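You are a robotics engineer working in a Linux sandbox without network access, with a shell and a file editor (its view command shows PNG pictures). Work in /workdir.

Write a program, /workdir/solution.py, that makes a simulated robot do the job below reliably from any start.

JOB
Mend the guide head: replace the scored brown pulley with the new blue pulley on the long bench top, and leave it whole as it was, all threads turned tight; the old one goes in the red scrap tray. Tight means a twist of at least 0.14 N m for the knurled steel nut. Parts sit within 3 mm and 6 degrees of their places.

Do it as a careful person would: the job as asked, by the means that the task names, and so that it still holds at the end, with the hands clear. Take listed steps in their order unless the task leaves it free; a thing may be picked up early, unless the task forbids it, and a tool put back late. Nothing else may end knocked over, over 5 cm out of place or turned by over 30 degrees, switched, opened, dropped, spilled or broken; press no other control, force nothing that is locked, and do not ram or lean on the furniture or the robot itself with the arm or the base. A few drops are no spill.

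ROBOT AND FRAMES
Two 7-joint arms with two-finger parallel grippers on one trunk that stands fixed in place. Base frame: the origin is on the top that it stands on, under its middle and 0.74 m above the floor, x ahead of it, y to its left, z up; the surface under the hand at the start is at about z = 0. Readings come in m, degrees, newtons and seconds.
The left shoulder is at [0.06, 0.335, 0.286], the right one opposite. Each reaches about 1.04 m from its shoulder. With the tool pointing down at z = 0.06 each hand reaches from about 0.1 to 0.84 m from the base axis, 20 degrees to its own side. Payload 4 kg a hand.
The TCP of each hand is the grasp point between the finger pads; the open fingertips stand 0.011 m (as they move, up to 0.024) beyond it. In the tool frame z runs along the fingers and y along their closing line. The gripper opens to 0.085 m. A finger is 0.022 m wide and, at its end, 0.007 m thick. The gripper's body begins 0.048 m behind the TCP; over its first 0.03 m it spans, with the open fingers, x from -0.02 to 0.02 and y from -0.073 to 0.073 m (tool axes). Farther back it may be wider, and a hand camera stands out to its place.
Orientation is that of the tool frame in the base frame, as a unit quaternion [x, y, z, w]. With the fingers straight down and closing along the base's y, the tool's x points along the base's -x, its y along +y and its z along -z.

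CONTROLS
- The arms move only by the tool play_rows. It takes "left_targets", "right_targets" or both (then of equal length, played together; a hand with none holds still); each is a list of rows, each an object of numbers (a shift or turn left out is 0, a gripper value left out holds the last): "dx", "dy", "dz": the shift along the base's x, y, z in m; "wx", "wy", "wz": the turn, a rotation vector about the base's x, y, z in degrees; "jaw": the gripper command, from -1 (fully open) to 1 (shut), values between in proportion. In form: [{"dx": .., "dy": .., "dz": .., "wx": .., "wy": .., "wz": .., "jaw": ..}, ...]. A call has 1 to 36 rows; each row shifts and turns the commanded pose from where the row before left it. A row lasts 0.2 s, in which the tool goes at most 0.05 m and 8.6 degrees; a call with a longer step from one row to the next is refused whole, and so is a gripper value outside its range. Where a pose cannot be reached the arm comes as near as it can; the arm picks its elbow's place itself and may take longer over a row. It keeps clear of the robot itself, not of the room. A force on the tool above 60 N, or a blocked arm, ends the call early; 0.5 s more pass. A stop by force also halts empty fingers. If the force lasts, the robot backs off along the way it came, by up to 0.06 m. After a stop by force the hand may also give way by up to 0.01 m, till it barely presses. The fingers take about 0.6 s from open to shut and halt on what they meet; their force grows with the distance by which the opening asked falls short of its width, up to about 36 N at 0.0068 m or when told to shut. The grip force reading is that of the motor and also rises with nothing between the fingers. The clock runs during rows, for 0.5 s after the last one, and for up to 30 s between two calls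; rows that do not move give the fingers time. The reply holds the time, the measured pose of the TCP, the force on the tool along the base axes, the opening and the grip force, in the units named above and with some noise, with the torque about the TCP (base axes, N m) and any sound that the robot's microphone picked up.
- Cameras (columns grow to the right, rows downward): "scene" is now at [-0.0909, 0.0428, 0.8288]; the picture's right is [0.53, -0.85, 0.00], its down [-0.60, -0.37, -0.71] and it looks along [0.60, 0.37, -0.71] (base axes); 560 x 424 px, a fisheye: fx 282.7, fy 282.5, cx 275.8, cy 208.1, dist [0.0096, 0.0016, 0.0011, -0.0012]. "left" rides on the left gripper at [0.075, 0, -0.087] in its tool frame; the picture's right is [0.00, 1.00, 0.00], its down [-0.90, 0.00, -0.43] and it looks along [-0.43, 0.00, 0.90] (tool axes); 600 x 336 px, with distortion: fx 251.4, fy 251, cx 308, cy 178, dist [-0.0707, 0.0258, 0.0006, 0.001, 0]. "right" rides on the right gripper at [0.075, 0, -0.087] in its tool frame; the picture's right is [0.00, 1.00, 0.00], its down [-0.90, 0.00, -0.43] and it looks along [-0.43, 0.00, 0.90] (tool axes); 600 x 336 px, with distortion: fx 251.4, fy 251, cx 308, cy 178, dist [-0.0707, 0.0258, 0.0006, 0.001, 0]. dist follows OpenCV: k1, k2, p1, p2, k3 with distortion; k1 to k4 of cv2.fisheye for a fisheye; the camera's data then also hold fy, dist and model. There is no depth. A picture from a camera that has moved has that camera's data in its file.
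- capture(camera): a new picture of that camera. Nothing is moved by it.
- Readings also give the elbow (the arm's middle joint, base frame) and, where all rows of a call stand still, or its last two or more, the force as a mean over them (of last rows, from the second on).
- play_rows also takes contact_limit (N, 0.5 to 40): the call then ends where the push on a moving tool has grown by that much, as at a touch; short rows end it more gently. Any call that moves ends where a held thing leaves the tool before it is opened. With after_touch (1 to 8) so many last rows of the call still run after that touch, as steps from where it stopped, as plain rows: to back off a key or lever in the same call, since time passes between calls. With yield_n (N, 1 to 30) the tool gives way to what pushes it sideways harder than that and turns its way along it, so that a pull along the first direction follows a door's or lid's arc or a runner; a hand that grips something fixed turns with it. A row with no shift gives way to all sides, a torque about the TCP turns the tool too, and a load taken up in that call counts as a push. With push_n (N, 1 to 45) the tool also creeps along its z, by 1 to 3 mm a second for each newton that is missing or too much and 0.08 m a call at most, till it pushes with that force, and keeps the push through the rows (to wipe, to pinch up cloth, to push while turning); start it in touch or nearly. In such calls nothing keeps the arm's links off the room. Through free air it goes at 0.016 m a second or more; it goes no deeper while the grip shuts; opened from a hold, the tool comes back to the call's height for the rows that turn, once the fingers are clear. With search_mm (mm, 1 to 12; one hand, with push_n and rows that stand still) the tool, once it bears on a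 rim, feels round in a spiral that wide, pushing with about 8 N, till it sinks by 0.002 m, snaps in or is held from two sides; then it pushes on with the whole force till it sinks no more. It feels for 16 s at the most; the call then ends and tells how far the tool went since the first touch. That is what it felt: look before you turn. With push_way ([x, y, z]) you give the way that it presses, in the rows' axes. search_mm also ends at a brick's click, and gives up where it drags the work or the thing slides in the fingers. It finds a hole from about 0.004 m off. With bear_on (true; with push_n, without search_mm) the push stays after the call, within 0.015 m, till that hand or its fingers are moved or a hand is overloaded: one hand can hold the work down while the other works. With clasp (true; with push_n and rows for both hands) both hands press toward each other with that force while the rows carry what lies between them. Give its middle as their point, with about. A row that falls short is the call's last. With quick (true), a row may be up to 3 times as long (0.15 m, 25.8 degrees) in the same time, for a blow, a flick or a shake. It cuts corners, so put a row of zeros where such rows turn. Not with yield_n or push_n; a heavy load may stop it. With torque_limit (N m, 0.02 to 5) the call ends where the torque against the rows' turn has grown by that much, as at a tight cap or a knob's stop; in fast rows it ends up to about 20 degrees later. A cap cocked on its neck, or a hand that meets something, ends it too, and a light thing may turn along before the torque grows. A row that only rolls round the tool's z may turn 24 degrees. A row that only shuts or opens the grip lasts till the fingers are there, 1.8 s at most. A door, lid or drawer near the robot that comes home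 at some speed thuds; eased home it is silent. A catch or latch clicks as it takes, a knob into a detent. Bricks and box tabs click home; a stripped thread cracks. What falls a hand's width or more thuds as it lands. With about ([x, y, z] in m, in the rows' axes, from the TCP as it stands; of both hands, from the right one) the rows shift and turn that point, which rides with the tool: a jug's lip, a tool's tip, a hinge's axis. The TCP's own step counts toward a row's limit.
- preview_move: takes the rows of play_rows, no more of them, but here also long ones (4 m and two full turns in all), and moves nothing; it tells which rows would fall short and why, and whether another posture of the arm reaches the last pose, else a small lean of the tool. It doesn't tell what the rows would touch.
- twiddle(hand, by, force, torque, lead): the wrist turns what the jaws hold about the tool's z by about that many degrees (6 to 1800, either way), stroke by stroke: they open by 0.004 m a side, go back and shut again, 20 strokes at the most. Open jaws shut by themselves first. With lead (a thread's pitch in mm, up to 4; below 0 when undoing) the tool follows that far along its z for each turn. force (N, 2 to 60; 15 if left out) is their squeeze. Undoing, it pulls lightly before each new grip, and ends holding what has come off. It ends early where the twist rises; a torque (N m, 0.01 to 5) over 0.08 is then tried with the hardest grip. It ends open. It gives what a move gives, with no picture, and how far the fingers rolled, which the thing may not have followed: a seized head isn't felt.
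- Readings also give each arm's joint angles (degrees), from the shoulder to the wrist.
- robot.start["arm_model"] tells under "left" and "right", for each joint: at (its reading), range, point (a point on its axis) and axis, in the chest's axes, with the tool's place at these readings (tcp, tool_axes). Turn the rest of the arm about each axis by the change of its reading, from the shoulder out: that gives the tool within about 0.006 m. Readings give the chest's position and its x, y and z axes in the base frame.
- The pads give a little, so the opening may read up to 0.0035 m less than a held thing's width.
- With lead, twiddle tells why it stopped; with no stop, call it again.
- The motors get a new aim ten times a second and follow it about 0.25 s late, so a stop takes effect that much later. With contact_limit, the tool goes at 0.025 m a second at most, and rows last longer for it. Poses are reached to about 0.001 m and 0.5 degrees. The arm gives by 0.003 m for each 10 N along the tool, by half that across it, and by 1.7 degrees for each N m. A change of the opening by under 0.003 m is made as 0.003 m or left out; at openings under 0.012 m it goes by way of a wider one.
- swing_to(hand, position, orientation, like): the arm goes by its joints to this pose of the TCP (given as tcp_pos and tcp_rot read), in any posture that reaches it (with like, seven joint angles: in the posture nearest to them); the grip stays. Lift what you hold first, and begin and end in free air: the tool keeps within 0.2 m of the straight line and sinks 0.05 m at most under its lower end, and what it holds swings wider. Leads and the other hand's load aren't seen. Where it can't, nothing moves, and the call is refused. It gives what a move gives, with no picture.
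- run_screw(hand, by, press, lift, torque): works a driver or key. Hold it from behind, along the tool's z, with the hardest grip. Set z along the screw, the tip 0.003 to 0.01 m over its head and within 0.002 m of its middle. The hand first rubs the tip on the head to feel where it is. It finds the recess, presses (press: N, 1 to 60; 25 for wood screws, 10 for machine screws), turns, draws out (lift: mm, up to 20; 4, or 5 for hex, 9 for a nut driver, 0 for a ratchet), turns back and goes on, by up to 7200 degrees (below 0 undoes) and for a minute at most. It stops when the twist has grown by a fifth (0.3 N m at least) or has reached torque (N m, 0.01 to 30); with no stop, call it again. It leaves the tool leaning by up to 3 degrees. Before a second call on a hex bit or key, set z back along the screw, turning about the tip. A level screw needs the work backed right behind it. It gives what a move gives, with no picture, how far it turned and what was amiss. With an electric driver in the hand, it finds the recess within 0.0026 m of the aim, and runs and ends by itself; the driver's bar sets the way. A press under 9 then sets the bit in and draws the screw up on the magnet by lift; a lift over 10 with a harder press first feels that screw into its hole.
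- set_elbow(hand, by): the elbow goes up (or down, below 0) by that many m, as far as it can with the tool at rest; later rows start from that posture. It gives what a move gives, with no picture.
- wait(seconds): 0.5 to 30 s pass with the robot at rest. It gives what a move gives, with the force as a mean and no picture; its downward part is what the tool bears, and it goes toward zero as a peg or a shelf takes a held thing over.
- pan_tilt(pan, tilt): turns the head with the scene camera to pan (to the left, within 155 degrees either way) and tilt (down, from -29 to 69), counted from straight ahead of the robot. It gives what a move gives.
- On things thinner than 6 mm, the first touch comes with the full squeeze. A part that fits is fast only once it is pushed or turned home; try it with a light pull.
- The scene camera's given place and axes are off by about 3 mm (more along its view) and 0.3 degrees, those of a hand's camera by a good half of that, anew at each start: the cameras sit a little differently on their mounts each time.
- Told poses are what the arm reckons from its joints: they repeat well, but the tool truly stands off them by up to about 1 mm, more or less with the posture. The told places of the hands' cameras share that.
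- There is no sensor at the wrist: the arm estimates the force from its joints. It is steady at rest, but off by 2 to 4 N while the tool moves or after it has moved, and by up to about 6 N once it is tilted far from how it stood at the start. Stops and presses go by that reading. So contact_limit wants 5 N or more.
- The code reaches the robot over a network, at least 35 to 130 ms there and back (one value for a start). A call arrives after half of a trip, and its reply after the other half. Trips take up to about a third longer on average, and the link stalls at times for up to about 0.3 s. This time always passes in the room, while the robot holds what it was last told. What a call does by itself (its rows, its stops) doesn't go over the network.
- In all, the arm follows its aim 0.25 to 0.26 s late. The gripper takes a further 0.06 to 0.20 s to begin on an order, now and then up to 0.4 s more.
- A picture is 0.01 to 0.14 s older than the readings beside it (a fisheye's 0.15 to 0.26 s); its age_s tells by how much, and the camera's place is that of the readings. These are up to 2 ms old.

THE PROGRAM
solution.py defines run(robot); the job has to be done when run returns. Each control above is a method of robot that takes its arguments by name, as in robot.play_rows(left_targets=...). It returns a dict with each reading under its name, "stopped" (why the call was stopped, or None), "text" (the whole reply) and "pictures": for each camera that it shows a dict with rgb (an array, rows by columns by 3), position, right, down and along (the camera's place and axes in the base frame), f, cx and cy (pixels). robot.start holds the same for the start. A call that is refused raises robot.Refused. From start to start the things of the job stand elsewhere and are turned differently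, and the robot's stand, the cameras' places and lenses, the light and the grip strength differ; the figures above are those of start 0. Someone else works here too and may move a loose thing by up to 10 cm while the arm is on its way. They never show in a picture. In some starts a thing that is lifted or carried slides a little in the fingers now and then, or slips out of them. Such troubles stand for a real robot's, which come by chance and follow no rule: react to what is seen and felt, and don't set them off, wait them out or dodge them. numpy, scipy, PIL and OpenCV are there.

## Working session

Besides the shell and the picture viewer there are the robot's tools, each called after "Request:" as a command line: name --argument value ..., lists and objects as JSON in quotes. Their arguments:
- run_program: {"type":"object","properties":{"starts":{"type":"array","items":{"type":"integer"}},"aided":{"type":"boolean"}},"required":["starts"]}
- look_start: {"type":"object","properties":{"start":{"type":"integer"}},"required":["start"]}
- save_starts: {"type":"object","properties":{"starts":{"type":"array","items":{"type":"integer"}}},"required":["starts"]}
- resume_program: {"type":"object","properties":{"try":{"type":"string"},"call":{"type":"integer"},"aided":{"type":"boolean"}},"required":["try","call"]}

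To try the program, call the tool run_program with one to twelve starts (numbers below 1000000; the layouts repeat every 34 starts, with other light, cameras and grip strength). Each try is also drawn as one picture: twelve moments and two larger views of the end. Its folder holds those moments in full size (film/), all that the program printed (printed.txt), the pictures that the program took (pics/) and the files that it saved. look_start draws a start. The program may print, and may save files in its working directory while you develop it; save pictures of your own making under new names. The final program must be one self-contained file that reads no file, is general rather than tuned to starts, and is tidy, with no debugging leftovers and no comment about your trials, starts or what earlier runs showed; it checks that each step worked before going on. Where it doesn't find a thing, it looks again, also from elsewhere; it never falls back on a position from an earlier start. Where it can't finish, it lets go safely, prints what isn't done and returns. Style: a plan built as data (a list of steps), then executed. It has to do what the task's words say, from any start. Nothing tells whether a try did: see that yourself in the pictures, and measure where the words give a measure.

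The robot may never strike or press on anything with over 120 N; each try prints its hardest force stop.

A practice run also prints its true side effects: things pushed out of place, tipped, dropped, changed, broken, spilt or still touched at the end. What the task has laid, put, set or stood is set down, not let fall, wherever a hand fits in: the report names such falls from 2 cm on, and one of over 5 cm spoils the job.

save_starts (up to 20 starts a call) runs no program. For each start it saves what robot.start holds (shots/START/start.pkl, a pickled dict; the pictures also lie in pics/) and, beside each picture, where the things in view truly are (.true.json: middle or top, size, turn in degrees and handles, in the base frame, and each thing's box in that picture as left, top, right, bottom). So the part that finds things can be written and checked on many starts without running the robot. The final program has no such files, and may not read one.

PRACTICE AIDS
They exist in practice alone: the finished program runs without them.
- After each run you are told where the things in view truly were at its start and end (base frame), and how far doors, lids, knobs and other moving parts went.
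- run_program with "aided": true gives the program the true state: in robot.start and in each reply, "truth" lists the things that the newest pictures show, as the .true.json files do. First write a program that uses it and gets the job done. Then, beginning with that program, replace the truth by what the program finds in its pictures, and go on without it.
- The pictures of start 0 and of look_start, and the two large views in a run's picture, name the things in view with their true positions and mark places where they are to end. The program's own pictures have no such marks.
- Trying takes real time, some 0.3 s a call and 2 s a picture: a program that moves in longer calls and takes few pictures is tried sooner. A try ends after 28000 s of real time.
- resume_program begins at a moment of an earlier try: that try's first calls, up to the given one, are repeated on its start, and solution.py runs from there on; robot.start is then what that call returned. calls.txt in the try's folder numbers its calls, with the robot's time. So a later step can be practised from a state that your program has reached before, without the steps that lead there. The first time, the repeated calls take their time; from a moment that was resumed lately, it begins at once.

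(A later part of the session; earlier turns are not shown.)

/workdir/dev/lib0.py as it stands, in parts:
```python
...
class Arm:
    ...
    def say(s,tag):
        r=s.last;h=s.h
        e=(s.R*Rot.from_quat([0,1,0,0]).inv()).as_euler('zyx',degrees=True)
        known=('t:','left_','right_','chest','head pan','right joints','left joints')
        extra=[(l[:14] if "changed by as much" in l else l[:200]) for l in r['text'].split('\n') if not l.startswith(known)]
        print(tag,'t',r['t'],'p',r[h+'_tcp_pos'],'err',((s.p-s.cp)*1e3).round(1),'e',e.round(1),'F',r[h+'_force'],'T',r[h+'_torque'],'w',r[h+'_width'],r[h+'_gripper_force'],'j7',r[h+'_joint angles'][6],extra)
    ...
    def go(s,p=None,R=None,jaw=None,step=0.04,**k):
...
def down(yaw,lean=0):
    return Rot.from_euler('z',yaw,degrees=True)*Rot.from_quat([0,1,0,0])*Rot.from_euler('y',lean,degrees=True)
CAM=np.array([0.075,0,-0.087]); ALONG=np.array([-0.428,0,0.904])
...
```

Request:
run_program --starts '[0]' --aided true

```text
start 0: the program ran to its end; ended at 21 s after 16 calls; force stops 0; side effects: none; picture: runs/011_start0/film.png
truly, at the start (base frame, m): blue pulley middle [0.379, 0.393, 0.039], turned -135.0 degrees; blue pulley middle [0.369, 0.272, 0.009], turned 59.0 degrees; blue pulley middle [0.286, 0.3, 0.039], turned -135.0 degrees; black bridge bar middle [0.332, 0.346, 0.065], turned -135.0 degrees; knurled steel nut middle [0.379, 0.393, 0.078], turned -135.0 degrees; knurled steel nut middle [0.286, 0.3, 0.078], turned -135.0 degrees; yellow axle cap middle [0.332, 0.346, 0.077], turned -135.0 degrees; scored brown pulley middle [0.332, 0.346, 0.039], turned -135.0 degrees; head scrap top [0.544, 0.502, 0.004], turned -135.0 degrees; leaflet middle [0.55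, 0.148, 0.133], turned -131.0 degrees; red scrap tray middle [0.544, 0.502, 0.018], turned -135.0 degrees
truly, at the end (base frame, m): blue pulley middle [0.379, 0.393, 0.039], turned -135.0 degrees; blue pulley middle [0.369, 0.272, 0.009], turned 59.0 degrees; blue pulley middle [0.286, 0.3, 0.039], turned -135.0 degrees; black bridge bar middle [0.332, 0.346, 0.065], turned -135.0 degrees; knurled steel nut middle [0.379, 0.393, 0.078], turned -135.0 degrees; knurled steel nut middle [0.286, 0.3, 0.078], turned -135.0 degrees; yellow axle cap middle [0.332, 0.346, 0.077], turned -135.0 degrees; scored brown pulley middle [0.332, 0.346, 0.039], turned -135.0 degrees; head scrap top [0.544, 0.502, 0.004], turned -135.0 degrees; leaflet middle [0.55, 0.148, 0.133], turned -131.0 degrees
r t 9.4 p [0.4485, 0.1409, 0.5253] err [-1.5  0.2 -5.5] e [48.5 -0.3 65.4] F [-2.8, -0.9, 0.2] T [0.08, -0.35, -0.32] w 0.0853 0.1 j7 175.3 []
l t 10.2 p [0.4497, 0.3303, 0.45] err [-0.3  0.3  0. ] e [-89.9   0.    0.2] F [0.9, 1.3, -1.0] T [-0.27, 0.15, -0.06] w 0.0853 0.0 j7 -87.6 []
l t 11.3 p [0.4497, 0.3303, 0.45] err [-0.3  0.3  0. ] e [-89.9   0.    0.2] F [0.9, 1.3, -1.1] T [-0.26, 0.14, -0.06] w 0.0339 0.1 j7 -87.6 []
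l t 12.6 p [0.4497, 0.3303, 0.4499] err [-0.3  0.3 -0.1] e [-89.9   0.    0.2] F [0.9, 1.3, -1.1] T [-0.27, 0.14, -0.06] w 0.0641 0.0 j7 -87.6 []
l t 15.7 p [0.4499, 0.3298, 0.4501] err [-0.1 -0.2  0.1] e [179.7   0.1   0.2] F [0.3, 1.3, -0.4] T [-0.16, 0.11, 0.0] w 0.0641 0.1 j7 0.6 []
l t 18.8 p [0.4498, 0.3299, 0.4503] err [-0.2 -0.1  0.3] e [90.  0. -0.] F [-0.7, 0.9, 0.3] T [-0.15, -0.12, 0.12] w 0.0641 0.1 j7 88.1 []
l t 20.6 p [0.4497, 0.33, 0.4505] err [-0.3 -0.   0.5] e [44.9 -0.3 -0.1] F [-0.1, 0.7, -0.2] T [0.0, 0.01, -0.12] w 0.0641 0.1 j7 132.2 []
```

```bash
cd /workdir; cut -c1-200 runs/011_start0/printed.txt; cat > dev/cam.py <<'E'
import numpy as np, cv2, json
def load(path):
    d=json.load(open(path+'.json')); d={k:(np.array(v) if isinstance(v,list) else v) for k,v in d.items()}
    d['rgb']=cv2.imread(path+'.png')[...,::-1].copy(); return d
def proj(c,P):
    P=np.asarray(P,float); R=np.array([c['right'],c['down'],c['along']]); q=(P-c['position'])@R.T
    x=q[...,0]/q[...,2]; y=q[...,1]/q[...,2]; k=c['dist']
    if c['model']=='fisheye':
        r=np.hypot(q[...,0],q[...,1])+1e-12; t=np.arctan2(r,q[...,2]); td=t*(1+k[0]*t**2+k[1]*t**4+k[2]*t**6+k[3]*t**8)
        x,y=q[...,0]/r*td,q[...,1]/r*td
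    else:
        r2=x*x+y*y; s=1+k[0]*r2+k[1]*r2**2+k[4]*r2**3
        x,y=x*s+2*k[2]*x*y+k[3]*(r2+2*x*x), y*s+k[2]*(r2+2*y*y)+2*k[3]*x*y
    return np.stack([c['f']*x+c['cx'],c['fy']*y+c['cy']],-1)
E
python3 - <<'E'
import sys; sys.path.insert(0,'dev')
from cam import *; import glob
ims=[]
for f in sorted(glob.glob('runs/011_start0/pics/*_right.png'))[1:]:
    c=load(f[:-4]); s=0.0006
    xs=np.arange(-0.15,0.15,s); zs=np.arange(0.24,-0.04,-s)
    X,Zz=np.meshgrid(xs,zs); P=np.stack([0.45+X,0.33+0*X,0.45+Zz],-1)
    uv=proj(c,P).astype('f4'); im=cv2.remap(c['rgb'][...,::-1],uv[...,0],uv[...,1],cv2.INTER_CUBIC)
    im=(255*(im/255.)**0.6).astype('u1')
    for x in np.arange(-0.14,0.15,0.02):
        u=int((x+0.15)/s); cv2.line(im,(u,0),(u,999),(0,200,0) if abs(x)>1e-6 else (0,0,255),1); cv2.putText(im,'%d'%round(x*1e3),(u-8,10),0,0.3,(0,255,255))
    for z in np.arange(-0.02,0.24,0.02):
        v=int((0.24-z)/s); cv2.line(im,(0,v),(999,v),(0,200,0) if abs(z)>1e-6 else (0,0,255),1); cv2.putText(im,'%d'%round(z*1e3),(0,v),0,0.35,(0,255,255))
    ims.append(im)
cv2.imwrite('dev/g.png',np.vstack([np.hstack(ims[:3]),np.hstack(ims[3:6])]))
E
```

```text
r t 9.4 p [0.4485, 0.1409, 0.5253] err [-1.5  0.2 -5.5] e [48.5 -0.3 65.4] F [-2.8, -0.9, 0.2] T [0.08, -0.35, -0.32] w 0.0853 0.1 j7 175.3 []
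l t 10.2 p [0.4497, 0.3303, 0.45] err [-0.3  0.3  0. ] e [-89.9   0.    0.2] F [0.9, 1.3, -1.0] T [-0.27, 0.15, -0.06] w 0.0853 0.0 j7 -87.6 []
l t 11.3 p [0.4497, 0.3303, 0.45] err [-0.3  0.3  0. ] e [-89.9   0.    0.2] F [0.9, 1.3, -1.1] T [-0.26, 0.14, -0.06] w 0.0339 0.1 j7 -87.6 []
l t 12.6 p [0.4497, 0.3303, 0.4499] err [-0.3  0.3 -0.1] e [-89.9   0.    0.2] F [0.9, 1.3, -1.1] T [-0.27, 0.14, -0.06] w 0.0641 0.0 j7 -87.6 []
l t 15.7 p [0.4499, 0.3298, 0.4501] err [-0.1 -0.2  0.1] e [179.7   0.1   0.2] F [0.3, 1.3, -0.4] T [-0.16, 0.11, 0.0] w 0.0641 0.1 j7 0.6 []
l t 18.8 p [0.4498, 0.3299, 0.4503] err [-0.2 -0.1  0.3] e [90.  0. -0.] F [-0.7, 0.9, 0.3] T [-0.15, -0.12, 0.12] w 0.0641 0.1 j7 88.1 []
l t 20.6 p [0.4497, 0.33, 0.4505] err [-0.3 -0.   0.5] e [44.9 -0.3 -0.1] F [-0.1, 0.7, -0.2] T [0.0, 0.01, -0.12] w 0.0641 0.1 j7 132.2 []
```

View /workdir/dev/g.png

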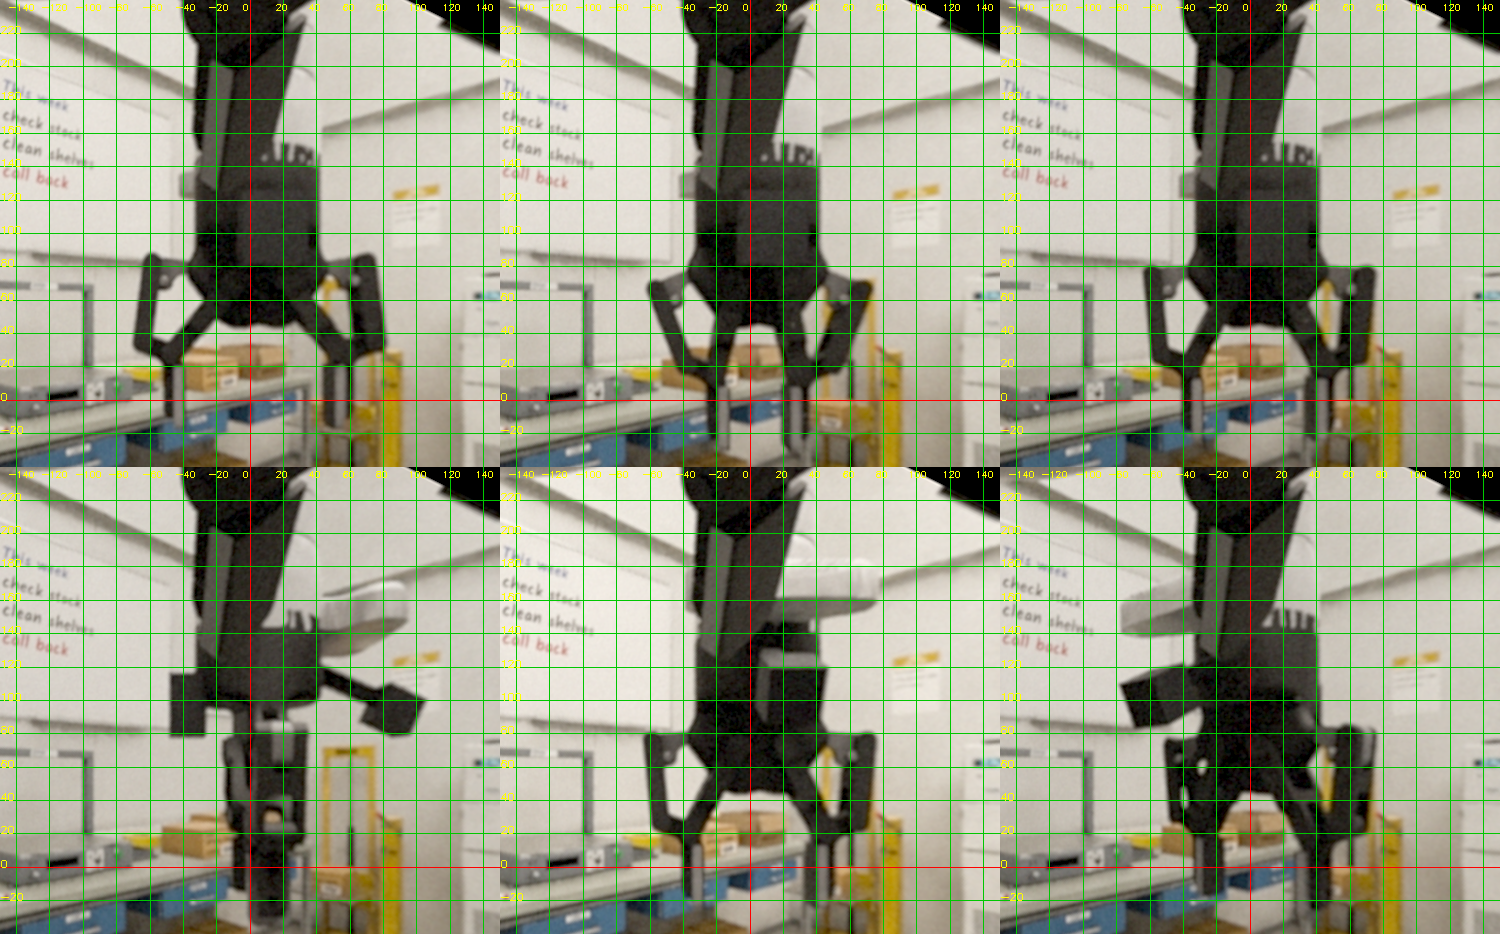

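```bash
cd /workdir; cat dev/lib0.py > solution.py; cat >> solution.py <<'E'
import pickle
def run(robot):
    L=Arm(robot,'left'); Rr=Arm(robot,'right')
    T=robot.start['truth']; T=T['things'] if isinstance(T,dict) else T
    c=np.array([t for t in T if 'bridge' in t['name']][0]['centre'])*[1,1,0]
    log=[]
    def shot(tag,cam='left'):
        r=robot.capture(camera=cam); log.append((tag,{k:v for k,v in r.items() if k!='arm_model'}))
    Rr.go([0.25,-0.15,0.42]); Rr.say('r')
    L.go([0.42,0.52,0.40],down(-45)); L.say('l')
    robot.pan_tilt(pan=45,tilt=58); shot('scene','scene')
    R=down(-45,15); L.go(c+[0,0,0.50]-R.apply(CAM),R); L.say('ov1'); shot('ov1')
    R=down(-135,15); L.go(c+[0,0,0.50]-R.apply(CAM),R); L.say('ov2'); shot('ov2')
    R=down(-135,0); L.go(c+[0,0,0.17],R); L.say('c1'); shot('c1')
    R=down(-45,0); L.go(c+[0,0,0.15],R); L.say('c2'); shot('c2')
    R=down(-90,15); L.go(c+[0,0,0.24]-R.apply(CAM),R); L.say('c3'); shot('c3')
    R=down(-215,0); L.go(c+[0,0,0.19],R); L.say('c4'); shot('c4')
    R=down(-290,0); L.go(c+[0,0,0.17],R); L.say('c5'); shot('c5')
    L.go(c+[0,0,0.33],down(-180)); L.go([0.25,0.2,0.33],down(-225)); L.say('near'); shot('near')
    pickle.dump(log,open('log.pkl','wb'))
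E
```

```text
(no output)
```

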